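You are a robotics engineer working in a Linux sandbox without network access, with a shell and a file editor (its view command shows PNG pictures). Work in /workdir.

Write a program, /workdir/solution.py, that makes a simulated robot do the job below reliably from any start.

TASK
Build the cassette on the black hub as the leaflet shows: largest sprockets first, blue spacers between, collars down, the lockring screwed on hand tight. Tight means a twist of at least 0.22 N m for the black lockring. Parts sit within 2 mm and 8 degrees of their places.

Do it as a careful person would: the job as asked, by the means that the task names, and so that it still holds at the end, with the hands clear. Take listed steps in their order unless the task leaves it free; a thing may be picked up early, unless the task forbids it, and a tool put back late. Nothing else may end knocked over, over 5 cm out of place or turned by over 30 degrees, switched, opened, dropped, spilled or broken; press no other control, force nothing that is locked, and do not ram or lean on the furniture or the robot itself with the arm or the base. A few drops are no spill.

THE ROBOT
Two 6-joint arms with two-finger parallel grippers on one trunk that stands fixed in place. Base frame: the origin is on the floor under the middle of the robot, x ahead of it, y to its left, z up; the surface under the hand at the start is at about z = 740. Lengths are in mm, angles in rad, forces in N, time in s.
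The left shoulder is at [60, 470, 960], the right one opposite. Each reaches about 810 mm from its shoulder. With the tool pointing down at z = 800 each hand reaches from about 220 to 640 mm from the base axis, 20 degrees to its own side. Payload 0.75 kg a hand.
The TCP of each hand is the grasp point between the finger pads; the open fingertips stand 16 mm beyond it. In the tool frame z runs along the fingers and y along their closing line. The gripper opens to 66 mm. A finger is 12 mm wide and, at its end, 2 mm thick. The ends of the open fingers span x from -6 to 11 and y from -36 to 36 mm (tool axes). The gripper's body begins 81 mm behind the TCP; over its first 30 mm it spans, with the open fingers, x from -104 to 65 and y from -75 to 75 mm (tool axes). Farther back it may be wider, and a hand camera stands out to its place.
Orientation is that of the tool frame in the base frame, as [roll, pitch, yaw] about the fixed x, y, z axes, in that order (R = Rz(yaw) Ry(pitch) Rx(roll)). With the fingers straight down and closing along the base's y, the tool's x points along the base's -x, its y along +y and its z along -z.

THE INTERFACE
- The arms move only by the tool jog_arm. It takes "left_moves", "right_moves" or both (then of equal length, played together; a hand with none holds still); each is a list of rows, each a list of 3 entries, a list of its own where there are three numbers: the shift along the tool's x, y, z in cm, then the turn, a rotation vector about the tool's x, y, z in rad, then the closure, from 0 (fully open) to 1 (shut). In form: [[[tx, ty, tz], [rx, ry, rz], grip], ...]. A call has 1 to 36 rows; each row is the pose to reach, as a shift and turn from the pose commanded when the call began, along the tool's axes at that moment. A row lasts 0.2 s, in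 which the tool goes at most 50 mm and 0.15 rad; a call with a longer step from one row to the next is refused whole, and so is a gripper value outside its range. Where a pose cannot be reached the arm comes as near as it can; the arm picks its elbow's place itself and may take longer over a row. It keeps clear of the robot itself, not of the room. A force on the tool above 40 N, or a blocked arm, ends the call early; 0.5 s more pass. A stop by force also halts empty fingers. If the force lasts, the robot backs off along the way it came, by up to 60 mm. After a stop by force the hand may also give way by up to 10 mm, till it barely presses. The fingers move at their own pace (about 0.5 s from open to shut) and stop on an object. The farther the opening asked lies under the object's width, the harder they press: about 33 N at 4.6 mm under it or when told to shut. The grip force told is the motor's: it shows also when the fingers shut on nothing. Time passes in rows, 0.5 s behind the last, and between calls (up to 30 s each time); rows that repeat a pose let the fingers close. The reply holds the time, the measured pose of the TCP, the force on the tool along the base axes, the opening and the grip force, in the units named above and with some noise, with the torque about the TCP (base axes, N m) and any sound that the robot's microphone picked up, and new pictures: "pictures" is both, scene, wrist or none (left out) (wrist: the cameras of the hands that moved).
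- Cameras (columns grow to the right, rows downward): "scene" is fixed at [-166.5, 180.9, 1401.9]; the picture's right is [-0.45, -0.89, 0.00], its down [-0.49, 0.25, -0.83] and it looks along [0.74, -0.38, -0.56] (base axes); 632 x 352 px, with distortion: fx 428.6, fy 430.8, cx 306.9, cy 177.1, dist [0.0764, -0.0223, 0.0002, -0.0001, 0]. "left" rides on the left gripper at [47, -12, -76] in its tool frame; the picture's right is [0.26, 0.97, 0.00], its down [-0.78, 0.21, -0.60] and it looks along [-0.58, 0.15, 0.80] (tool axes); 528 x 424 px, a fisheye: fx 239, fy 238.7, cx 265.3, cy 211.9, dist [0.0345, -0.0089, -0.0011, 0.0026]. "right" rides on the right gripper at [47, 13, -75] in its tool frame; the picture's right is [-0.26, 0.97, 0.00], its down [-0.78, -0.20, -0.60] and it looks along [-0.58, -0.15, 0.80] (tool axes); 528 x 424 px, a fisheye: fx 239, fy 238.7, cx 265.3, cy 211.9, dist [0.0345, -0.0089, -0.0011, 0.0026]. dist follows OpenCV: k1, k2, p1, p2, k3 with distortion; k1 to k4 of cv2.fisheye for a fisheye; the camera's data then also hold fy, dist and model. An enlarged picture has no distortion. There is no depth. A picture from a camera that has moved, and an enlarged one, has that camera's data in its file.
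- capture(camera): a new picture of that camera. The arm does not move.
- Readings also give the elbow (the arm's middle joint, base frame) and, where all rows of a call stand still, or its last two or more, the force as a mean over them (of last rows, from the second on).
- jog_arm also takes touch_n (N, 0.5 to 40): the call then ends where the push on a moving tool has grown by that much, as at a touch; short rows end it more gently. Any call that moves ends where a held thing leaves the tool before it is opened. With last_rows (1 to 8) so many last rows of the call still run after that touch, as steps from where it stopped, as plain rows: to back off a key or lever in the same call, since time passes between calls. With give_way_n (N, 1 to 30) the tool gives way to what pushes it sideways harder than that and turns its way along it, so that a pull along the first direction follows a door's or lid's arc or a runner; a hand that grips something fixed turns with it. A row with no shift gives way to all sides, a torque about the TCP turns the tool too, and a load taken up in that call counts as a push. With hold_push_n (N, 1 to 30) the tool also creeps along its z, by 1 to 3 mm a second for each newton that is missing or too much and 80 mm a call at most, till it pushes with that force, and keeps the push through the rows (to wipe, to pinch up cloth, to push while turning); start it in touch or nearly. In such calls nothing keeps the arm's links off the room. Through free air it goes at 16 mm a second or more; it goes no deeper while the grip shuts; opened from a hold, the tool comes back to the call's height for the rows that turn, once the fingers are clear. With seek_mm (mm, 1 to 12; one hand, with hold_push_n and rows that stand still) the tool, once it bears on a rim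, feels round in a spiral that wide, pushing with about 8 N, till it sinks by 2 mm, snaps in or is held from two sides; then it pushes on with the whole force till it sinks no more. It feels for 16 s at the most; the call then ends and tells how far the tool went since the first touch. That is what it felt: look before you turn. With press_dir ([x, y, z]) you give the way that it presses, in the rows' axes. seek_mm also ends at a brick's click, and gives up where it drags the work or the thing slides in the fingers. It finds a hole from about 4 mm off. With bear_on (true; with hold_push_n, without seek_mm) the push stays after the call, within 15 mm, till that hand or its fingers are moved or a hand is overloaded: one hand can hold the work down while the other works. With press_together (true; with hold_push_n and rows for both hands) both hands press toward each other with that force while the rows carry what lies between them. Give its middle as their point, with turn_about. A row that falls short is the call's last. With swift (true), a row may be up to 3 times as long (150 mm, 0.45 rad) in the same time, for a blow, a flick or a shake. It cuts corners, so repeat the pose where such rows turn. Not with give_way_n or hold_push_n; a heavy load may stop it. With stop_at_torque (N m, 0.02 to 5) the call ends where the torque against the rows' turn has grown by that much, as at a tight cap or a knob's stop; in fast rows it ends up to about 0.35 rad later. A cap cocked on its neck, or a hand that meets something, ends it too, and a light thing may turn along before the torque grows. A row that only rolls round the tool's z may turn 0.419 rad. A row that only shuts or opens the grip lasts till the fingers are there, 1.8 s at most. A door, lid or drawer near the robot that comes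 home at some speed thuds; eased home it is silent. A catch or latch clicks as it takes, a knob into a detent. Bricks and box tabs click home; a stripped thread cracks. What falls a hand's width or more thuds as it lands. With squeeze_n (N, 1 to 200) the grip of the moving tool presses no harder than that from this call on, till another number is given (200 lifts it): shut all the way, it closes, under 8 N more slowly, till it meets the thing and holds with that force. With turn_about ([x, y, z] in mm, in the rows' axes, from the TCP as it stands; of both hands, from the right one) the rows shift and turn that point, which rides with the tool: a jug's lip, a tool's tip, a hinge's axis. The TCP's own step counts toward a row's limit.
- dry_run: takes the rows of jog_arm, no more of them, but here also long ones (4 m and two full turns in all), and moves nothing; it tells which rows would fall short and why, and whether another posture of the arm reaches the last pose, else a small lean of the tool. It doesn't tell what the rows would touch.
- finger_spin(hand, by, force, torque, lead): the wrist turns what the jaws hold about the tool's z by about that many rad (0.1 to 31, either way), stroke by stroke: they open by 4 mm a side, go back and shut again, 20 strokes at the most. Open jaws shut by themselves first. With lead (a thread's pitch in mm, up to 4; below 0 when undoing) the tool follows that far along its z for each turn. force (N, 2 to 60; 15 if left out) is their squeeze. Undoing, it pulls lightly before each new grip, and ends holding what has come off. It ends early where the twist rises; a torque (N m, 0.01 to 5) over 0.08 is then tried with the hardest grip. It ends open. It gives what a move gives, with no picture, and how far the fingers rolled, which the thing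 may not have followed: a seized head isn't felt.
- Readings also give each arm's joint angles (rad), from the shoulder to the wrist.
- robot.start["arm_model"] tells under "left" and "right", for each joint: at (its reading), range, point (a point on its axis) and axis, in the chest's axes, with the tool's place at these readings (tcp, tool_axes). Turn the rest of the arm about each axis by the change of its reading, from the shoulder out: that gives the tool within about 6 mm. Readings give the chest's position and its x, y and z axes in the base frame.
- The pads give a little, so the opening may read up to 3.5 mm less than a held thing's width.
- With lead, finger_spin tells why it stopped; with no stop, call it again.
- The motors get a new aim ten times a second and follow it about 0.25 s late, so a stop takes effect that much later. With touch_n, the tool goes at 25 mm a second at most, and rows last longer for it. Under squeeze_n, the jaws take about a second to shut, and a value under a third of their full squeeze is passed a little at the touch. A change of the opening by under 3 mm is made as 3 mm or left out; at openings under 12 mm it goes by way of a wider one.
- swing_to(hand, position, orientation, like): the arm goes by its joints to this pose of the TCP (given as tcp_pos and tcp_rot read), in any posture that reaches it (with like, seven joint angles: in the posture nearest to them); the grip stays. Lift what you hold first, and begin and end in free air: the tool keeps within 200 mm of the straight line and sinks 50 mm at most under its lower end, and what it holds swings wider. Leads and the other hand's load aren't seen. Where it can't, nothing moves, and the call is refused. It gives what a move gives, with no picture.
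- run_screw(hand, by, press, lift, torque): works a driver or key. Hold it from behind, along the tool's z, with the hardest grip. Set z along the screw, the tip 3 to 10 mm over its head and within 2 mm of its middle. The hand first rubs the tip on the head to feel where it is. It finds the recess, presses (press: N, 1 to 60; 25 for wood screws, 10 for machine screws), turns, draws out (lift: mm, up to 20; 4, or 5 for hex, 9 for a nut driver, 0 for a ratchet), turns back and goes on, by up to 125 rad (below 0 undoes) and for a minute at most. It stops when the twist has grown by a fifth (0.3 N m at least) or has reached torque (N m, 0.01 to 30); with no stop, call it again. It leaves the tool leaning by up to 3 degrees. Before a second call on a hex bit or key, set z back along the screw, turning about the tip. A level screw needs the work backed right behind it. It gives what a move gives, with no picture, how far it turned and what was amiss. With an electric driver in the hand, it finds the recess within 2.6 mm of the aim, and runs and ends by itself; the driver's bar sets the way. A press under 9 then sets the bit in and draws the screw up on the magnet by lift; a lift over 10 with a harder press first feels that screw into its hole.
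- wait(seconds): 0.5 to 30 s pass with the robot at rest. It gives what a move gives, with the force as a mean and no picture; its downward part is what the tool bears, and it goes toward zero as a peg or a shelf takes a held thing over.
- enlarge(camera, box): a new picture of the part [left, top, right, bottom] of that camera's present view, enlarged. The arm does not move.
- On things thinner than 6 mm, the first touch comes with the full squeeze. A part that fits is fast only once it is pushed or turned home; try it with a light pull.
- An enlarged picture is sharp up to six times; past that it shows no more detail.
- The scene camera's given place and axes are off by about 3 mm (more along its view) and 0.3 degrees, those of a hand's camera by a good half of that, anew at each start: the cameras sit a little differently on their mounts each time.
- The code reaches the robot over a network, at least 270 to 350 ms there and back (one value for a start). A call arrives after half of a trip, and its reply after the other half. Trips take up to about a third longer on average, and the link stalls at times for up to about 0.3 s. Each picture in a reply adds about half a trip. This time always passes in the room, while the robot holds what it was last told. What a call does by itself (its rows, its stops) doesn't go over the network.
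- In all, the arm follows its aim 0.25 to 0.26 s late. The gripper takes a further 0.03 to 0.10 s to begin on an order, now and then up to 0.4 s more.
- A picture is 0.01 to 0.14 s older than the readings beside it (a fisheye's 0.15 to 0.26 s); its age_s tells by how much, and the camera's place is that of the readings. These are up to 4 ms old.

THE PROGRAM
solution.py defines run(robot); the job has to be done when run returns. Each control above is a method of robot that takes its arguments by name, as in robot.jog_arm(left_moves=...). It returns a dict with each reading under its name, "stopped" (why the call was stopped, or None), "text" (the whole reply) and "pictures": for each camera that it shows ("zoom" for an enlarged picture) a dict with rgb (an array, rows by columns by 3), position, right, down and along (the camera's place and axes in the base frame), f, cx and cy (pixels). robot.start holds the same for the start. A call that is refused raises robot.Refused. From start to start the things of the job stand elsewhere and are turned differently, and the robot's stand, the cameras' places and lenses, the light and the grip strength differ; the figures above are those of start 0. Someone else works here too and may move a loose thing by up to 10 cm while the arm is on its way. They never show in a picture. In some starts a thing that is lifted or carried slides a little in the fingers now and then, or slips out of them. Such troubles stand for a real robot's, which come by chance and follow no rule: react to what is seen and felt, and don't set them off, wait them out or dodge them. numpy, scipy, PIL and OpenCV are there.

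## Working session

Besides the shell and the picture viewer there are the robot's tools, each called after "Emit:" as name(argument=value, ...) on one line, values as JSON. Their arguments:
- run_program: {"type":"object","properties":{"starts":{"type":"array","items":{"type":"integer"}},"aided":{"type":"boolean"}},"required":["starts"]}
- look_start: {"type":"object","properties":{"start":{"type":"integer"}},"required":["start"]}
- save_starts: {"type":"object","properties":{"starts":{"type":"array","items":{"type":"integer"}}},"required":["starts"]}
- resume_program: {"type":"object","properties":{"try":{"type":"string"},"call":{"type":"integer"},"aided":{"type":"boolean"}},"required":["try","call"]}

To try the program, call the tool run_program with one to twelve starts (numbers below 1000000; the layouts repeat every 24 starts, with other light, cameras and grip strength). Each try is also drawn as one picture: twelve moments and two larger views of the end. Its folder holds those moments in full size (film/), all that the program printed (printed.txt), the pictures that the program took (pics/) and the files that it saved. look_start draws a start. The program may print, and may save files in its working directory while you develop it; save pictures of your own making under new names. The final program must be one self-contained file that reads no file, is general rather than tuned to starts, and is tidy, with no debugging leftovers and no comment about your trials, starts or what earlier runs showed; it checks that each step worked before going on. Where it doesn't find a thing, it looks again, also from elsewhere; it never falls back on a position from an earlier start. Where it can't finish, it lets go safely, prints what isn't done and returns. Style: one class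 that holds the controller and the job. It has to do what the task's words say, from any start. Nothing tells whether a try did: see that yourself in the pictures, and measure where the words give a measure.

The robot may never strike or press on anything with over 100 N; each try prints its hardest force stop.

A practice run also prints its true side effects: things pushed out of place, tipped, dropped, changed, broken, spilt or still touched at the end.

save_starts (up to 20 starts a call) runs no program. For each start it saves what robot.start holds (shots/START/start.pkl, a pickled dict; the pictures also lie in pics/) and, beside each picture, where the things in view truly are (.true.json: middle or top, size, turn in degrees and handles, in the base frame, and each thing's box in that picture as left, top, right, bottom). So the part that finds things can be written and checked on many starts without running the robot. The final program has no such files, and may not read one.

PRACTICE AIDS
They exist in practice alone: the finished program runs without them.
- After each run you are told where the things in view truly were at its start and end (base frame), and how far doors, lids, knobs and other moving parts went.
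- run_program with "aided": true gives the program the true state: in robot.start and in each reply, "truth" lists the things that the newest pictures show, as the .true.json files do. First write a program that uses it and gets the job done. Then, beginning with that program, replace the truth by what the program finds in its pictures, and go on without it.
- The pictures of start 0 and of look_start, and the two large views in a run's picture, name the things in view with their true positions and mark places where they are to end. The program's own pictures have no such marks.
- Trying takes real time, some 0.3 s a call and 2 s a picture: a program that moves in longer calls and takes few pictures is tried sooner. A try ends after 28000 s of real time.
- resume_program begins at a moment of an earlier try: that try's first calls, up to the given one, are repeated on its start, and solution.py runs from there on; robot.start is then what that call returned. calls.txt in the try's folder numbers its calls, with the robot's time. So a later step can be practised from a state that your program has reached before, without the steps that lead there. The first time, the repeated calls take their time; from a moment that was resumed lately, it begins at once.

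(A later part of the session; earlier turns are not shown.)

```bash
cd /workdir && sed -n 330,645p src/n_job.py
```

```text
    def hover_gap(part):
        """How far over the hub's top the held part leaves the camera a view of it."""
        return 30 if part.kind == "lockring" else 14

    def over_hub(self, part, gap):
        """The tool's pose that holds the part in line with the splines, its underside gap mm over the hub's top."""
        return part.target @ shift(0, 0, gap + part.height / 2) @ inverse(self.arms[part.hand].held)

    def offset(self, part):
        """Where the middle of the held part's underside is, from the hub's top."""
        return carry(inverse(part.target) @ self.tool(part.hand) @ self.arms[part.hand].held, (0, 0, -part.height / 2))

    def measure_held(self, part, reach):
        """Finds the held part and the hub in one picture of the right camera."""
        arm, tool = self.arms[part.hand], self.tool(part.hand)
        guess = tool @ arm.held
        centre = guess[:3, 3] - (14 if part.kind == "lockring" else 4) * UP
        view = self.zoom("right", centre, max(part.radius + 5 + reach / 2, 34))
        view.covers = [hub_cover(self.hub)]
        T, share = find_part(view, part, deeper(view, guess, (-2, 0, 2)), reach, 4, [2, 2, 2, 0.01, 0.01])
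        if share < 0.4 or part.teeth and reach > 5:
            say('    wide', share)  # dev
            pivots = [0] if part.hand == "left" else range(-20, 21, 10)
            guesses = [U for a in pivots for U in deeper(view, tool @ pivoted(arm.held, a * DEG), (-5, 0, 5))]
            T, share = max((T, share), find_part(view, part, guesses, 15, 20, [3, 3, 3, 0.05, 0.05]), key=second)
        hub, hub_share = self.see_hub(view, [part_cover(part, T)])
        keep(view, 'held', part, T, hub)  # dev
        say('  held', (inverse(guess) @ T)[:3, 3], rotvec(inverse(guess) @ T) / DEG, share, 'hub', hub[:3, 3] - self.hub[:3, 3], hub_share)  # dev
        if share < GOOD_FIT:
            raise InterruptedError(f"the {part.name} is not to be seen in the fingers")
        arm.held = inverse(tool) @ T
        before = part.target @ turn_z(-part.heading)
        seen = hub_share > (0.3 if np.linalg.norm((hub - before)[:3, 3]) < 1.5 else 0.5)
        hub = hub if seen else before
        part.heading += 40 * DEG * round(rotvec(inverse(part.target) @ T)[2] / (40 * DEG))
        part.target = hub @ turn_z(part.heading)
        say('       off', self.offset(part), rotvec(inverse(part.target) @ T) / DEG)  # dev
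        return seen

    def bring(self, part):
        """Carries the part over the hub and measures both."""
        hand, gap = part.hand, self.hover_gap(part)
        self.park(OTHER[hand])
        for first in (0, 90):
            part.heading = self.best_heading(part, inverse(self.arms[hand].held))[0]
            part.target = self.hub @ turn_z(part.heading)
            self.travel(hand, self.joints(hand, self.over_hub(part, gap + 12)))
            self.glide(hand, self.over_hub(part, gap), 3)
            if hand == "left":
                top = self.hub[:3, 3]
                self.aim_camera("right", top + 5 * UP, [-UP] + self.slant_sights("right", top, 0.15, first), 150)
            if self.measure_held(part, 10):
                return
        raise InterruptedError("the freehub is not to be seen")

    def line_up(self, part):
        hand, middle = part.hand, self.arms[part.hand].held[:3, 3]
        self.glide(hand, self.over_hub(part, 8), 2)
        self.settle(hand, self.over_hub(part, 0), middle, 0.8, (2, 9), 5, 6)
        self.rest(hand)
        self.measure_held(part, 3)
        self.settle(hand, self.over_hub(part, -0.5), middle, 0.3, (0.5, 6), 3, 18)

    def press(self, part, depth, shifts):
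        """Lowers the part by the shoulder alone till it would be depth mm deep, through these (x, y, twist) shifts."""
        hand, held = part.hand, self.arms[part.hand].held
        touch = self.over_hub(part, -0.5)
        higher = true_tool(hand, self.joints(hand, touch) - SHOULDER, self.errors[hand])
        sink = SHOULDER / (higher @ held - touch @ held)[2, 3]
        start, aims = -self.offset(part)[2], []
        for k, (x, y, twist) in enumerate(shifts):
            T = part.target @ shift(x, y, part.height / 2 - 0.5) @ turn_z(twist) @ inverse(held)
            q = self.joints(hand, T) + sink * (min(start + k + 1, depth) - 0.5)
            aims.append(self.leading_aim(hand, q, SHOULDER * 10))
        self.play(hand, aims)
        say('  pressed', self.offset(part), self.reply[hand + '_ft_force'], self.opening(hand))  # dev

    def release_level(self, part):
        """How deep the held part's underside can go before the fingers meet the parts below."""
        if part.hand == "left":
            return part.release
        tips = carry(inverse(self.arms["right"].held), [(x, 0, FINGER_END) for x in FINGER_EDGES])
        return part.bottom + max(0.0, -part.height / 2 - tips[:, 2].min())

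    def entered(self, part):
        """Whether the held part is past the chamfers at the top of the hub."""
        return self.offset(part)[2] < max(-3.0, self.release_level(part) + 1.0)

    def enter(self, part):
        """Presses the part onto the splines, with small circles if it does not go by itself."""
        self.press(part, 8, [(0, 0, 0)] * 12)
        centre, angles = np.zeros(2), np.arange(1, 13) * np.pi / 5
        fade = np.minimum(1, np.arange(11, -1, -1) / 2)
        for radius in (1.0, 1.5, 2.0):
            if self.entered(part):
                break
            centre = 0.7 * centre - 2 * self.offset(part)[:2]
            circle_shifts = centre + radius * fade[:, None] * level(angles)[:, :2]
            self.press(part, 8, np.c_[circle_shifts, fade * radius * DEG * np.sin(2 * angles)])
        self.measure_held(part, 3)
        upright = part.target[:3, 2] @ (self.tool(part.hand) @ self.arms[part.hand].held)[:3, 2] > np.cos(6 * DEG)
        return self.entered(part) and upright and np.linalg.norm(self.offset(part)[:2]) < 1.5

    def lower(self, part):
        """Takes the part down the splines as far as the fingers can go, or till it binds."""
        floor = self.release_level(part) + 0.5
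        while self.offset(part)[2] > floor + 1:
            goal = max(floor, self.offset(part)[2] - 9)
            self.glide(part.hand, self.over_hub(part, goal), 1.5, rest=False)
            say('  lowered', goal, self.offset(part), self.reply[part.hand + '_ft_force'])  # dev
            if goal == floor or self.offset(part)[2] > goal + 4:
                break

    def slide_on(self, part):
        hand = part.hand
        self.bring(part)
        mark(self, 'brought ' + part.name)  # dev
        if not self.can_slide(part):
            raise InterruptedError(f"the {part.name} has slid in the fingers")
        for _ in range(3):
            self.line_up(part)
            if self.enter(part):
                break
        else:
            raise InterruptedError(f"the {part.name} does not go onto the hub")
        self.lower(part)
        depth, width = self.offset(part)[2], self.opening(hand)
        self.count_as_fitted(part, part.heading)
        if hand == "left":
            self.let_go(hand, width + 8, (72 - part.grip) * BACKWARD)
        else:
            self.arms[hand].load = None
            self.grip(hand, width + 12)
            self.glide(hand, shift(0, 0, 14 - depth) @ self.tool(hand), 4)

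    def count_as_fitted(self, part, heading):
        part.state, part.pose = "fitted", self.hub @ turn_z(heading) @ shift(0, 0, part.bottom + part.height / 2)

    def height_over_seat(self, part):
        """How far the highest side of the part on the hub is above its seat; None if the part cannot be made out."""
        top = self.hub[:3, 3]
        view = self.zoom("right", top + part.bottom * UP / 2, max(part.radius + 8, 38))
        hub, hub_share = self.see_hub(view, [])
        hub = hub if hub_share > 0.45 else self.hub
        view.covers = [hub_cover(hub)]
        seat = hub @ inverse(self.hub) @ part.pose
        guesses = [shift(0, 0, z) @ seat for z in np.arange(-1, 2 - part.bottom)]
        T, share = find_part(view, part, guesses, 0.3, 1, [0.4, 0.4, 2, 0.05, 0.05])
        keep(view, 'seat', part, T, hub)  # dev
        off = inverse(seat) @ T
        say('  seat', off[:3, 3], rotvec(off) / DEG, share, 'hub', hub[:3, 3] - self.hub[:3, 3], hub_share)  # dev
        return off[2, 3] + 17 * np.linalg.norm(rotvec(off)[:2]) if share > 0.2 else None

    def push_down(self, part):
        """Pushes the part to its seat with the fingertips astride the hub."""
        top = self.hub[:3, 3]
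        astride = pose(p=top) @ turn_z(outward("right", top)) @ pinch(14, 0, 0)
        self.park("left")
        self.grip("right", 39)
        self.travel("right", self.joints("right", shift(0, 0, 25) @ astride))
        self.glide("right", shift(0, 0, 8) @ astride, 3)
        self.settle("right", shift(0, 0, 6) @ astride, (0, 0, FINGER_END), 0.5, (-1, 3))
        self.glide("right", shift(0, 0, part.bottom + part.height - 4) @ astride, 1)
        self.glide("right", shift(0, 0, 4) @ self.tool("right"), 2)
        self.grip("right", 52)
        self.glide("right", shift(0, 0, 14) @ astride, 4)

    def check_seat(self, part):
        """Makes sure that the part is on the hub and all the way down."""
        top = self.hub[:3, 3]
        for attempt, first in enumerate((0, 50, -50, 0)):
            if attempt or part.hand == "left":
                self.park("left")
                self.aim_camera("right", top - 10 * UP, self.slant_sights("right", top, 0.6, first), 150)
            height = self.height_over_seat(part)
            if height is not None and -2 < height < (4.5 if part.kind == "spacer" else 1.5):
                return
            if height is not None and height > 0 and attempt in (1, 2):
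                self.push_down(part)
        part.state = "lost"
        raise InterruptedError(f"the {part.name} is not on its seat")

    # ------------------------------------------------------------ screwing the lockring on

    def see_lockring(self, ring):
        """Measures the lockring on the hub; returns the height of its middle over the top of the freehub."""
        view = self.zoom("right", ring.pose[:3, 3], 30)
        T, share = find_part(view, ring, deeper(view, ring.pose, (-2, 0, 2)), 5, 0, [2, 2, 2, 0.01, 0.01])
        keep(view, 'ring', ring, T)  # dev
        say('  ring', (inverse(self.hub) @ T)[:3, 3], T[:3, 2], share)  # dev
        if share < GOOD_FIT:
            ring.state = "lost"
            raise InterruptedError("the lockring is not to be seen on the hub")
        ring.pose = T
        return T[2, 3] - self.hub[2, 3]

    def round_lockring(self, ring, angle, lift=0.0):
        """The tool across the lockring's head, turned by angle degrees from the way that the arm points."""
        middle = ring.pose[:3, 3]
        return pose(p=middle + lift * UP) @ turn_z(outward("right", middle) + angle * DEG) @ pinch(14, 6.0, 2.1)

    def sweep(self, ring, start, end, lift, rest=True):
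        """Turns the tool about the hub's axis; returns the twist that the wrist then feels (N m)."""
        angles = np.linspace(start, end, int(abs(end - start) / 7) + 2)[1:]
        self.follow("right", [self.joints("right", self.round_lockring(ring, a, lift)) for a in angles], rest)
        return -np.dot(self.reply["right_moment"], self.tool("right")[:3, 2])

    def tighten(self, ring):
        """Runs the lockring down with a light grip, which slips at the end, then twists it home with a firm one."""
        if np.linalg.norm(self.tool("right")[:2, 3] - ring.pose[:2, 3]) > 15 or self.opening("right") < 45:
            self.park("left")
            self.grip("right", 52)
            self.travel("right", self.joints("right", self.round_lockring(ring, 0, 25)))
        self.glide("right", self.round_lockring(ring, 0), 3)
        self.sweep(ring, 0, STROKE, 0)
        heights, lift, firm = [], 0.0, False
        for stroke in range(24):
            if stroke % 3 == 0 or firm:
                heights.append(self.see_lockring(ring))
            if stroke > 8 and heights[-1] > max(heights[0] - 0.7, 3.2):
                ring.state = "found"
                raise InterruptedError("the lockring's thread has not taken")
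            lift += 0.6 * (self.round_lockring(ring, STROKE) - self.tool("right"))[2, 3]
            self.settle("right", self.round_lockring(ring, STROKE), (0, 0, FINGER_END), 1.5, (-1.2, 1.5))
            if abs(self.grip("right", 0, 200 if firm else 20) - 2 * ring.radius + 1) > 2.5:
                raise InterruptedError("the fingers missed the lockring")
            angle, twists = STROKE, [0.0]
            while angle > -STROKE and twists[-1] < TIGHT:
                step = 4 if firm else 2 * STROKE
                twists.append(self.sweep(ring, angle, angle - step, lift - 1.5, rest=False))
                angle -= step
            say('  stroke', stroke, firm, np.array(twists), self.reply['right_ft_force'][2], self.reply['right_gripper_force'])  # dev
            self.grip("right", 52)
            if firm and (twists[-1] >= TIGHT or np.sort(twists)[-3] >= TIGHT_ENOUGH):
                self.glide("right", self.round_lockring(ring, angle, 20), 4)
                if self.see_lockring(ring) > 3.2:
                    raise RuntimeError("the lockring is tight before it is down")
                return
            self.sweep(ring, angle, STROKE, lift)
            firm = twists[-1] > 0.17 or heights[-1] < 1.6
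        raise InterruptedError("the lockring does not get tight")

    # ------------------------------------------------------------ the job

    def mount(self, part):
        """Takes one part from whatever state it is in to its place."""
        if part.state == "held":
            part.tries += 1
            if part.tries > 2:
                self.put_down(part)
        if part.state == "lost":
            self.search(part)
        if part.state in ("home", "found"):
            self.fetch(part)
        for _ in range(3):
            if part.state == "held" and not self.can_slide(part):
                self.hand_over(part)
        if part.state == "held":
            self.slide_on(part)
        if part.kind == "lockring":
            self.tighten(part)
        else:
            self.check_seat(part)
        mark(self, 'done ' + part.name)  # dev

    def back_off(self):
        """Frees the hands after a trouble: an empty one opens and draws back, one that holds a part lifts it."""
        for hand, arm in sorted(self.arms.items(), key=lambda item: item[1].load is not None):
            if arm.load:
                self.lift(hand, 15 + max(0.0, 10 - carry(inverse(self.hub), arm.load.pose[:3, 3])[2])
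                          * (np.linalg.norm((arm.load.pose - self.hub)[:2, 3]) < 20))
            elif self.tool(hand)[2, 3] < 1000:
                self.let_go(hand, max(self.opening(hand) + 12 * (arm.closure == 1), 12), 30 * BACKWARD)

    def insist(self, attempts, step, *arguments):
        for attempt in range(attempts):
            try:
                if attempt:
                    with suppress(InterruptedError):
                        self.back_off()
                return step(*arguments)
            except (InterruptedError, self.robot.Refused) as trouble:
                print("Trouble:", trouble)
                say("TROUBLE", trouble)  # dev
                reason = trouble
        raise RuntimeError(reason)

    def clear_hands(self):
        for hand, arm in self.arms.items():
            if arm.load:
                self.put_down(arm.load)
            self.park(hand)

    def build(self):
        done = 0
        try:
            for hand in SIDE:
                self.fix_aim(hand, self.arms[hand].q)
            self.insist(4, self.survey)
            self.insist(4, self.find_hub)
            mark(self, 'surveyed')  # dev
            for part in self.parts:
                self.insist(20, self.mount, part)
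                done += 1
            print("The cassette is built and its lockring is tight.")
        except RuntimeError as reason:
            print(f"Not done, because {reason}. Still to fit:", ", ".join(part.name for part in self.parts[done:]))
        if self.hub is not None:
            with suppress(RuntimeError):
                self.insist(3, self.clear_hands)


def run(robot):
    CassetteJob(robot).build()
```

```bash
cd /workdir && cat ed.py && ls runs | tail -12 && ls runs/045_start3 && grep -n "route lacks\|TROUBLE\|grasp\|drag" runs/045_start3/dev.txt | head -60
```

```text
def sub(path, old, new, count=1):
    path='/workdir/src/'+path; s=open(path).read(); assert old in s,(path,old); open(path,'w').write(s.replace(old,new,count))
040_start21
041_start21
042_start12
042_start3
043_start12
043_start3
044_start10
044_start7
045_start12
045_start21
045_start3
045_start7
calls.txt
dev.txt
film
film.png
log.pkl
pics
printed.txt
solution.py
state_196.pkl
state_209.pkl
state_36.pkl
5:  grasp left face True 0.0 1.0 0.47 0.33 35.74
14:  grasp left bore False 0.0 0.2 0.14 None 0.28
33:  grasp left bore False 0.0 0.2 0.27 None 0.53
38:TROUBLE the fingers missed the sprocket cluster
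41:  grasp left bore False 0.0 0.12 0.26 None 0.31
75:  grasp right rim True 0.0 1.0 0.86 0.78 91.9
84:  grasp right rim True 2.5 0.5 0.06 0.77 3.48
86:TROUBLE there is no room to grip the first spacer as planned
89:  grasp right rim True 2.5 0.25 0.33 0.91 9.68
91:TROUBLE there is no room to grip the first spacer as planned
94:  grasp right rim True 2.5 0.5 0.17 0.77 10.02
96:TROUBLE there is no room to grip the first spacer as planned
99:  grasp right rim True 2.5 0.25 0.33 0.91 9.7
101:TROUBLE there is no room to grip the first spacer as planned
104:  grasp right rim True 2.5 0.25 0.32 0.91 9.6
106:TROUBLE there is no room to grip the first spacer as planned
109:  grasp right rim True 2.5 0.5 0.18 0.77 10.14
111:TROUBLE there is no room to grip the first spacer as planned
114:  grasp right rim True 2.5 0.5 0.17 0.77 9.88
116:TROUBLE there is no room to grip the first spacer as planned
119:  grasp right rim True 2.5 0.25 0.32 0.91 9.58
121:TROUBLE there is no room to grip the first spacer as planned
124:  grasp right rim True 2.5 0.5 0.17 0.77 10.0
126:TROUBLE there is no room to grip the first spacer as planned
129:  grasp right rim True 2.5 0.5 0.18 0.77 10.15
131:TROUBLE there is no room to grip the first spacer as planned
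```

```bash
cd /workdir && cat src/d_bench.py src/e_parts.py
```

```text
# ---------------------------------------------------------------- the boards and the hub's foot on the bench

SLABS = {"board": Record(length=236.6, width=144.2, height=7.5, colour="wood"),
         "holder": Record(length=210.7, width=100.5, height=6.6, colour="wood"),
         "foot": Record(length=118.3, width=88.0, height=6.5, colour="blue")}
SHADED_EDGE = 3.0  # the lowest millimetres of a slab's side are too dark to show its colour


def slab_pose(place):
    return shift(place[0], place[1], TABLE_Z) @ turn_z(place[2])


def slab_outline(slab, eye):
    """Points and tangents of a slab's outline as seen from eye, in the slab's own frame."""
    points, tangents = [], []
    for k in range(4):
        out, along = level(k * np.pi / 2), level((k + 1) * np.pi / 2)
        depth, span = (slab.length, slab.width) if k % 2 == 0 else (slab.width, slab.length)
        t = np.linspace(-0.46, 0.46, 20)[:, None] * span
        points.append(out * depth / 2 + along * t + UP * (slab.height if eye @ out < depth / 2 else SHADED_EDGE))
        tangents.append(np.tile(along, (len(t), 1)))
    return np.vstack(points), np.vstack(tangents)


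def slab_edges(view, name, place, reach):
    T = slab_pose(place)
    points, tangents = slab_outline(SLABS[name], carry(inverse(T), view.T[:3, 3]))
    edges = colour_edges(view, carry(T, points), tangents @ T[:3, :3].T, SLABS[name].colour, reach)
    edges.points = points
    return edges


def rectangle_match(evidence, slab, step):
    """For each pixel of a map, the best score and heading of the slab lying there with a free rim around it."""
    ticks = np.arange(-round(0.7 * slab.length / step), round(0.7 * slab.length / step) + 1) * step
    x, y = np.meshgrid(ticks, ticks)
    best, heading = np.full(evidence.shape, -9, np.float32), np.zeros(evidence.shape)
    for angle in np.arange(-180, 0, 4) * DEG:
        u, v = x * np.cos(angle) + y * np.sin(angle), y * np.cos(angle) - x * np.sin(angle)
        outside = np.maximum(np.abs(u) - slab.length / 2, np.abs(v) - slab.width / 2)
        inner, rim = outside < -3, (outside > 3) & (outside < 18)
        kernel = inner / inner.sum() - 0.5 * rim / rim.sum()
        score = cv2.filter2D(evidence, -1, kernel.astype(np.float32), borderType=cv2.BORDER_CONSTANT)
        heading[score > best] = angle
        best = np.maximum(best, score)
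    return best, heading


def find_slabs(views):
    """Rough places (x, y, heading) of the slabs that these views show, by name."""
    half, step = 500, 4.0
    centre = shift(450, -100, TABLE_Z + 7)
    maps = [plane_image(view, centre, half, step) for view in views]
    grey = [(m.mean(-1) > 0.45) & (np.abs(tint(m, "wood")) < 0.3) for m in maps]
    evidence = {colour: np.clip(sum((tint(m, colour) > 0.45) * (m.mean(-1) > 0.08) - 0.7 * g
                                    for m, g in zip(maps, grey)), -0.7, 1).astype(np.float32)
                for colour in ("wood", "blue")}
    ticks = np.arange(len(maps[0])) * step - half
    x, y = np.meshgrid(ticks + centre[0, 3], ticks + centre[1, 3])
    found = {}
    for name, slab in SLABS.items():
        score, heading = rectangle_match(evidence[slab.colour], slab, step)
        for other in found.values():
            distance = np.hypot(x - other[0], y - other[1])
            score[(distance < 150) if slab.colour == "wood" else (distance > 400)] = -9
        k = np.unravel_index(np.argmax(score), score.shape)
        if score[k] > 0.45:
            found[name] = np.array([x[k], y[k], heading[k]])
    return found


def align_view(view, places):
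    """Turns a view whose direction is some degrees off till the slabs cover their colours."""
    grid = np.array([(u, v, 0) for u in np.linspace(-0.46, 0.46, 12) for v in np.linspace(-0.45, 0.45, 7)])
    grey = (view.rgb.mean(-1) > 0.45) & (np.abs(tint(view.rgb, "wood")) < 0.3)
    layers = [(cv2.GaussianBlur((tint(view.rgb, SLABS[name].colour) > 0.45) - grey.astype(np.float32), (0, 0), 2),
               carry(slab_pose(place), grid * (SLABS[name].length, SLABS[name].width, 0)))
              for name, place in places.items()]
    tries = [view.T @ turn(np.array([a, b, c]) * DEG)
             for a in np.arange(-9, 9.1, 1.5) for b in np.arange(-9, 9.1, 1.5) for c in np.arange(-6, 6.1, 2)]
    view.T = max(tries, key=lambda T: sum(sample(image, project(view, points, T)).sum() for image, points in layers))


def fit_slab(view, name, place):
    """Refines a slab's place in a view whose own place is known."""
    for reach in (10, 6, 3):
        edges = slab_edges(view, name, place, reach)
        place = place + solve(lambda x: edge_misses(view, carry(slab_pose(place + x), edges.points), edges),
                              np.zeros(3), np.array([20, 20, 0.2]), 0.4 + reach / 5)
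    return place


def adjust_bench(views, places, errors, reaches):
    """Fits the arms' errors and the slabs' places to the outlines in all views; returns the outline points seen."""
    names, hands = list(places), sorted({view.hand for view in views})
    size = len(ERROR_MEAN)
    start = np.array([places[name] for name in names])
    spread = np.r_[np.tile(ERROR_SPREAD, len(hands)), np.tile([60, 60, 0.3], len(names))]
    x = np.r_[np.concatenate([errors[hand] - ERROR_MEAN for hand in hands]), np.zeros(start.size)]

    def unpack(x):
        return ({hand: ERROR_MEAN + x[k * size:(k + 1) * size] for k, hand in enumerate(hands)},
                dict(zip(names, start + x[len(hands) * size:].reshape(-1, 3))))

    def residual(x):
        arm_errors, slab_places = unpack(x)
        misses = []
        for view, found in zip(views, measured):
            T = true_camera(view, arm_errors[view.hand])
            misses += [edge_misses(view, carry(slab_pose(slab_places[name]), edges.points), edges, T)
                       for name, edges in found.items()]
        return np.concatenate(misses)

    for reach in reaches:
        measured = [{name: slab_edges(view, name, places[name], reach) for name in names} for view in views]
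        x = solve(residual, x, spread, 0.4 + reach / 5, rounds=1)
        for known, fitted in zip((errors, places), unpack(x)):
            known.update(fitted)
        for view in views:
            view.T = true_camera(view, errors[view.hand])
    return [{name: int((np.abs(edge_misses(view, carry(slab_pose(places[name]), edges.points), edges)) < 1).sum())
             for name, edges in found.items()} for view, found in zip(views, measured)]


# ---------------------------------------------------------------- the parts, in the leaflet's order

HUB_HEIGHT = 157.0
SPLINE_LENGTH = 35.0
PLATE = 1.8
COLLAR = 20.4
FINGER_END = 16.0
FINGER_EDGES = (-3.5, 8.5)
OPEN_WIDTH = 66.0
BACKWARD = np.array([0.0, 0.0, -1.0])  # in the tool's axes
TOUCH_DOWN = 2.5  # how far the fingertips aim under a surface that they are to rest on
# The leans of a grasp from above, in degrees, and their worth.
LEANS = {14: 1.0, 0: 0.6, 22: 0.5, -14: 0.4, 30: 0.3, 38: 0.2, -28: 0.15, 46: 0.12, 54: 0.06}


def pitch_radius(teeth):
    return 6.35 / np.sin(np.pi / teeth)


def standing(name, teeth, height, slot, grip, release):
    """A sprocket in the holder, which the left hand slides on by its faces."""
    radius = pitch_radius(teeth) + 1.4
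    return Record(name=name, kind="sprocket", teeth=teeth, radius=radius, height=height, bore=16.2, grip=grip,
                  release=release, hand="left", slab="holder", home=shift(slot, 0, 9.5 + radius) @ turn_y(np.pi / 2))


def lying(name, kind, teeth, peg):
    """A part on the peg board, which the right hand slides on by its rim."""
    radius, height, bore, rest = {"spacer": (20.75, 2.52, 18.0, 23.3), "lockring": (19.5, 14.0, 11.0, 17.0),
                                  "sprocket": (pitch_radius(max(teeth, 11)) + 1.4, 4.3, 16.2, 24.1)}[kind]
    return Record(name=name, kind=kind, teeth=teeth, radius=radius, height=height, bore=bore, grip=bore - 4,
                  release=None, hand="right", slab="board", home=shift(*peg, rest))


def cassette_parts():
    """A part's frame lies in its middle, with z toward the lockring; rim is the z of its widest plate, and grip the
    fingertips' distance from its axis when they pinch its faces.  The other levels are those of its underside, from
    the top of the freehub: bottom when it is seated, release when the fingers can go no deeper."""
    parts = [standing("sprocket cluster", 30, 10.44, 41, 28, -33.5),
             lying("first spacer", "spacer", 0, (-85, -42)),
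             standing("21-tooth sprocket", 21, PLATE, -40, 27, -9.5),
             lying("second spacer", "spacer", 0, (0, 42)),
             standing("19-tooth sprocket", 19, PLATE, 80, 26, -8.0),
             lying("third spacer", "spacer", 0, (85, -42)),
             standing("17-tooth sprocket", 17, PLATE, -80, 25, -6.0),
             standing("15-tooth sprocket", 15, 4.3, 0, 23.5, -6.0),
             lying("13-tooth sprocket", "sprocket", 13, (-85, 42)),
             lying("11-tooth sprocket", "sprocket", 11, (0, -42)),
             lying("lockring", "lockring", 0, (85, 42))]
    stack = -SPLINE_LENGTH
    for part in parts:
        part.bottom, stack = (-2.6 if part.kind == "lockring" else stack), stack + part.height
        part.rim = {"spacer": 0.0, "lockring": 3.3, "sprocket": (part.height - PLATE) / 2}[part.kind]
        part.mass, part.rim = (0.3, -part.rim) if part.teeth == 30 else (0.002 * part.teeth, part.rim)
        part.state, part.pose, part.tried, part.tries, part.slack = "home", None, [], 0, 0
        part.grasps = sorted(face_grasps(part) + edge_grasps(part) + bore_grasps(part), key=lambda grasp: -grasp.worth)
    return parts


# A grasp has the tool's pose T in the part's frame, the width between the shut and between the open fingers, and
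# the shift back, in the tool's axes, that frees them.  With one marked own, the part's hand can slide it on the hub.

def face_grasps(part):
    """Grasps across the part's thickness."""
    middle, width = (part.rim, PLATE) if part.teeth == 15 else (0.0, part.height)
    tool = shift(-part.grip - FINGER_END, 0, middle) @ turn_y(np.pi / 2)
    back = (part.radius - part.grip + 15) * BACKWARD
    return [Record(T=turn_z(a * DEG) @ tool @ turn_z(roll * DEG), kind="face", own=part.hand == "left", worth=worth,
                   width=width, spread=part.height + gap, back=back, press=0.0, at_hub=None)
            for a in range(0, 360, 5) for roll in (-90, 90) for gap, worth in ((18, 1.0), (9, 0.5))]


def pinch(lean, height, floor):
    """The tool from above, closing along y and leaning by so many degrees toward x, with its pads centred on
    the point (0, 0, height) and their lowest corners at floor."""
    lean, depth = lean * DEG, height - floor
    inward = min(depth / np.tan(2 * abs(lean) + 1e-3), np.ptp(FINGER_EDGES) / 2 - depth * np.tan(abs(lean)))
    side, corner = (1, FINGER_EDGES[1]) if lean >= 0 else (-1, FINGER_EDGES[0])
    return shift(-side * inward, 0, floor) @ POINT_DOWN @ turn_y(-lean) @ shift(-corner, 0, -FINGER_END)


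def edge_spans(part, side):
    """Where fingers from this side can close on the part: across it ("rim") or from its bore to its rim ("wall").
    Each has the outer radius, the number of places around, the levels of the grip and of the fingers' ends, how far
    these are pressed down, the play of the open fingers and the worth.  The fingers reach past the widest plate or
    down to what it lies on; where that plate is the lowest, they rest on it and take what stands out of it."""
    height, under, spans = side * part.rim, -part.height / 2, []
    if part.teeth == 30 and side > 0:
        return spans
    if 2 * part.radius < OPEN_WIDTH - 8:
        spans += [("rim", part.radius, 36, height, height - (3.1 if part.teeth else 4.0), 0.0, 16, 1.0),
                  ("rim", part.radius, 36, height, under, TOUCH_DOWN, 16, 0.5)]
    if part.kind != "lockring":
        spans += [("wall", part.radius, part.teeth or 18, height, height - depth, 0.0, 16, worth)
                  for depth, worth in ((7.0, 0.5), (3.5, 0.25))]
    if part.teeth and height < 0:
        spans += [("rim", COLLAR, 36, PLATE / 2, under + PLATE, TOUCH_DOWN, 7, 0.3)]
    elif part.kind != "lockring":
        spans += [("wall", part.radius, part.teeth or 18, height, under, TOUCH_DOWN, 16, 0.25)]
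    return spans


def edge_grasps(part):
    """Grasps from above or below.  Only upright fingers get a hold on a thin plate that lies on a surface."""
    grasps = []
    for side, lean in product((1, -1), LEANS):
        for kind, outer, count, height, floor, press, play, worth in edge_spans(part, side):
            inner = part.bore - 2 if kind == "wall" else -outer
            slant = np.tan(abs(lean) * DEG) * (kind == "wall")
            if floor < height - 10 or (part.height / 2 - floor) * slant > 8 or lean and height - floor < 1:
                continue
            tool = shift(0, (outer + inner) / 2, -press) @ pinch(lean, height, floor)
            back = 30 * (BACKWARD if lean < 30 else UP @ tool[:3, :3])
            grasps += [Record(T=turn_z(a) @ (tool if side > 0 else POINT_DOWN @ tool), kind=kind, press=press,
                              own=kind == "rim" and side > 0, worth=worth * LEANS[lean], width=outer - inner,
                              spread=min(outer - inner + play, OPEN_WIDTH), back=back, at_hub=None)
                       for a in np.arange(count) * 2 * np.pi / count - np.pi / 2]
    return grasps


def bore_grasps(part):
    """Grasps with the fingers spread in the bore: the one way to lift the cluster when it lies on its wide side."""
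    grasps = []
    for flip, lean in product((np.eye(4), POINT_DOWN), [lean for lean in LEANS if lean < 50 and part.teeth == 30]):
        tool = shift(0, 0, part.height / 2) @ pinch(lean, 0, -8.0 if lean <= 30 else -7.0)
        back = 30 * (BACKWARD if lean < 30 else UP @ tool[:3, :3])
        grasps += [Record(T=turn_z(a * DEG) @ flip @ tool, kind="bore", own=False, worth=0.4 * LEANS[lean],
                          width=2 * part.bore - 6, spread=0, back=back, press=0.0, at_hub=None)
                   for a in range(0, 360, 10)]
    return grasps


def hooks(part, hand):
    """Poses of the shut fingers, in the form of grasps: in the bore of a resting part, the deeper the better, or
    pressed on the upper face of a light one.  Their play is how far the fingers go before the part follows."""
    centre, upper = part.pose[:3, 3], np.sign(part.pose[2, 2]) * part.height / 2 * UP
    spots = [(centre - (part.height / 2 + depth) * UP, part.bore - 4, worth)
             for depth, worth in ((8, 1.0), (4, 0.8), (0, 0.6), (-6, 0.5)) if depth > 1 - part.height]
    ring = max(part.radius - 7, part.bore + 1.5) * level(np.arange(20, 360, 40) * DEG) + upper
    spots += [(point, 3.0, 0.15) for point in carry(part.pose, ring) if part.mass < 0.1]
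    tip = np.array([(x, y, FINGER_END) for x in FINGER_EDGES for y in (-2, 2)])
    found = []
    for heading, lean, roll in product(range(-80, 81, 20), (0, 20, 38, 50), range(0, 360, 45)):
        R = turn_z(outward(hand, centre) + heading * DEG) @ POINT_DOWN @ turn_y(-lean * DEG) @ turn_z(roll * DEG)
        corners = carry(R, tip)
        lowest = corners[corners[:, 2].argmin()]
        point = np.r_[(lowest + corners.mean(0))[:2] / 2, lowest[2] + TOUCH_DOWN]
        found += [Record(T=inverse(part.pose) @ pose(p=spot - point) @ R, kind="hook", own=False, play=play, width=0,
                         worth=worth * (1 - lean / 100), spread=0, back=30 * UP @ R[:3, :3], press=TOUCH_DOWN)
                  for spot, play, worth in spots if lean or not heading]
    return found


def pivoted(held, angle):
    """A held part's pose after it has turned about the fingers' closing line."""
    return pose(turn_y(angle)[:3, :3] @ held[:3, :3], held[:3, 3])


def alike(A, B, degrees):
    return np.trace(A[:3, :3].T @ B[:3, :3]) > 1 + 2 * np.cos(degrees * DEG) and np.linalg.norm((A - B)[:3, 3]) < 30


# ---------------------------------------------------------------- room to move

HAND_BALLS = np.array([[0, y, -85, 22] for y in (-58, -29, 0, 29, 58)]
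                      + [[54, 0, -80, 25], [-60, 0, -122, 24], [-95, 0, -117, 30]]
                      + [[-3, 0, z, 38] for z in (-120, -160, -200)], float)
FINGER_TIPS = [len(HAND_BALLS) + k for k in (0, 1, 3, 4)]
FINGER_SKIN = np.array([(x, y, FINGER_END - back) for back in (0, 5, 10, 17, 25) for y in (0, 2.5 + 0.4 * back)
                        for x in np.linspace(FINGER_EDGES[0] - 0.4 * back, FINGER_EDGES[1] + 0.35 * back, 3)])
KEEP_OUT = [[0, 0, 0, 175, 600, 0, 835],  # the robot's stand and the feet of its arms
            [60, 470, 0, 0, 0, 65, 1000],
            [60, -470, 0, 0, 0, 65, 1000],
            [400, -760, 0, 600, 100, 0, 2000],  # the wall on the right
            [625, 300, 0, 55, 75, 0, 775],  # the next workplace: its tray, its hub and its parts
            [500, 435, 0, 0, 0, 50, 900],
            [570, 650, 0, 170, 130, 0, 800]]


def arm_balls(hand, q, errors, opening):
    """Balls (x, y, z, radius) that cover the forearm, the gripper and the fingers."""
    T = true_tool(hand, q, errors)
    elbow, wrist = links(hand, q)[0][:3, 3], carry(T, (0, 0, -HAND))
    fingers = [[x, side * (opening / 2 + y), z, r] for side in (-1, 1)
               for x, y, z, r in ((2, 1, 11, 6), (0, 6, -8, 13), (0, 14, -40, 26))]
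    balls = np.vstack([HAND_BALLS, fingers])
    forearm = [[*(elbow + share * (wrist - elbow)), 38] for share in np.linspace(0, 0.85, 6)]
    return np.vstack([np.c_[carry(T, balls[:, :3]), balls[:, 3]], forearm])


def finger_points(T, openings):
    """Points on the ends of both fingers at these openings, as balls of no size."""
    points = np.vstack([(FINGER_SKIN + (0, opening / 2, 0)) * (1, side, 1) for opening in openings for side in (-1, 1)])
    return np.c_[carry(T, points), np.zeros(len(points))]


def part_balls(part, T):
    rim = carry(T, (part.radius - 6) * level(np.linspace(0, 2 * np.pi, 20, endpoint=False)))
    return np.c_[rim, np.full(len(rim), max(6, part.height / 2 + 2))]


def bench_boxes(places, parts):
    """Boxes (x, y, heading, half length, half width, rounding, top) for the room, the slabs, pegs and slots."""
    boxes = KEEP_OUT + [[*places[name], slab.length / 2, slab.width / 2, 0, TABLE_Z + 10] for name, slab in SLABS.items()]
    for part in parts[:-1]:
        x, y = (slab_pose(places[part.slab]) @ part.home)[:2, 3]
        sizes = ([(0, 0, 15.5, 24), (20, 7, 0, 22)] if part.slab == "board" else
                 [(12, 36, 0, 38)] if part.teeth == 30 else [(8, 30, 0, 26)])
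        boxes += [[x, y, places[part.slab][2], *size[:3], TABLE_Z + size[3]] for size in sizes]
    return np.array(boxes)


def leaflet_front(places, parts):
    """The leaflet stands at the back of the bench, behind all that lies there."""
    corners = [carry(slab_pose(places[name]), np.array([(1, 1, 0), (1, -1, 0), (-1, 1, 0), (-1, -1, 0)])
                     * (slab.length / 2, slab.width / 2, 0))[:, 0].max() for name, slab in SLABS.items()]
    return max([578] + corners + [part.pose[0, 3] + part.radius for part in parts if part.state == "found"]) + 12


def beside(others, balls):
    return Record(balls=np.vstack([others.balls, balls]), boxes=others.boxes, front=others.front)


def gaps(balls, others):
    """Each ball's gap to the others' balls and boxes, the bench and the leaflet behind."""
    x, y, z, r = balls.T
    rounds = cdist(balls[:, :3], others.balls[:, :3]) - others.balls[:, 3]
    bx, by, heading, length, width, rounding, top = others.boxes.T[:, :, None]
    u, v = (np.abs((x - bx) * np.cos(a) + (y - by) * np.sin(a)) for a in (heading, heading + np.pi / 2))
    boxes = outside(outside(u - length, v - width) - rounding, z - top)
    leaflet = np.maximum.reduce([0.9 * (others.front - x) + 0.42 * (z - TABLE_Z), z - 1010, -420 - y])
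    return np.minimum.reduce([rounds.min(1), boxes.min(0), z - TABLE_Z, leaflet]) - r


def clearance(balls, others):
    return gaps(balls, others).min()


def overlap(part, T, others):
    """How deep, summed over its rim, the part at T lies in other things."""
    rim = carry(T, part.radius * level(np.arange(72) * 5 * DEG))
    return np.maximum(2 - gaps(np.c_[rim, np.zeros(len(rim))], others), 0).sum()


def outside(a, b):
    """The distance from a corner's solid, given those from its two faces."""
    return np.hypot(np.maximum(a, 0), np.maximum(b, 0)) + np.minimum(np.maximum(a, b), 0)
```

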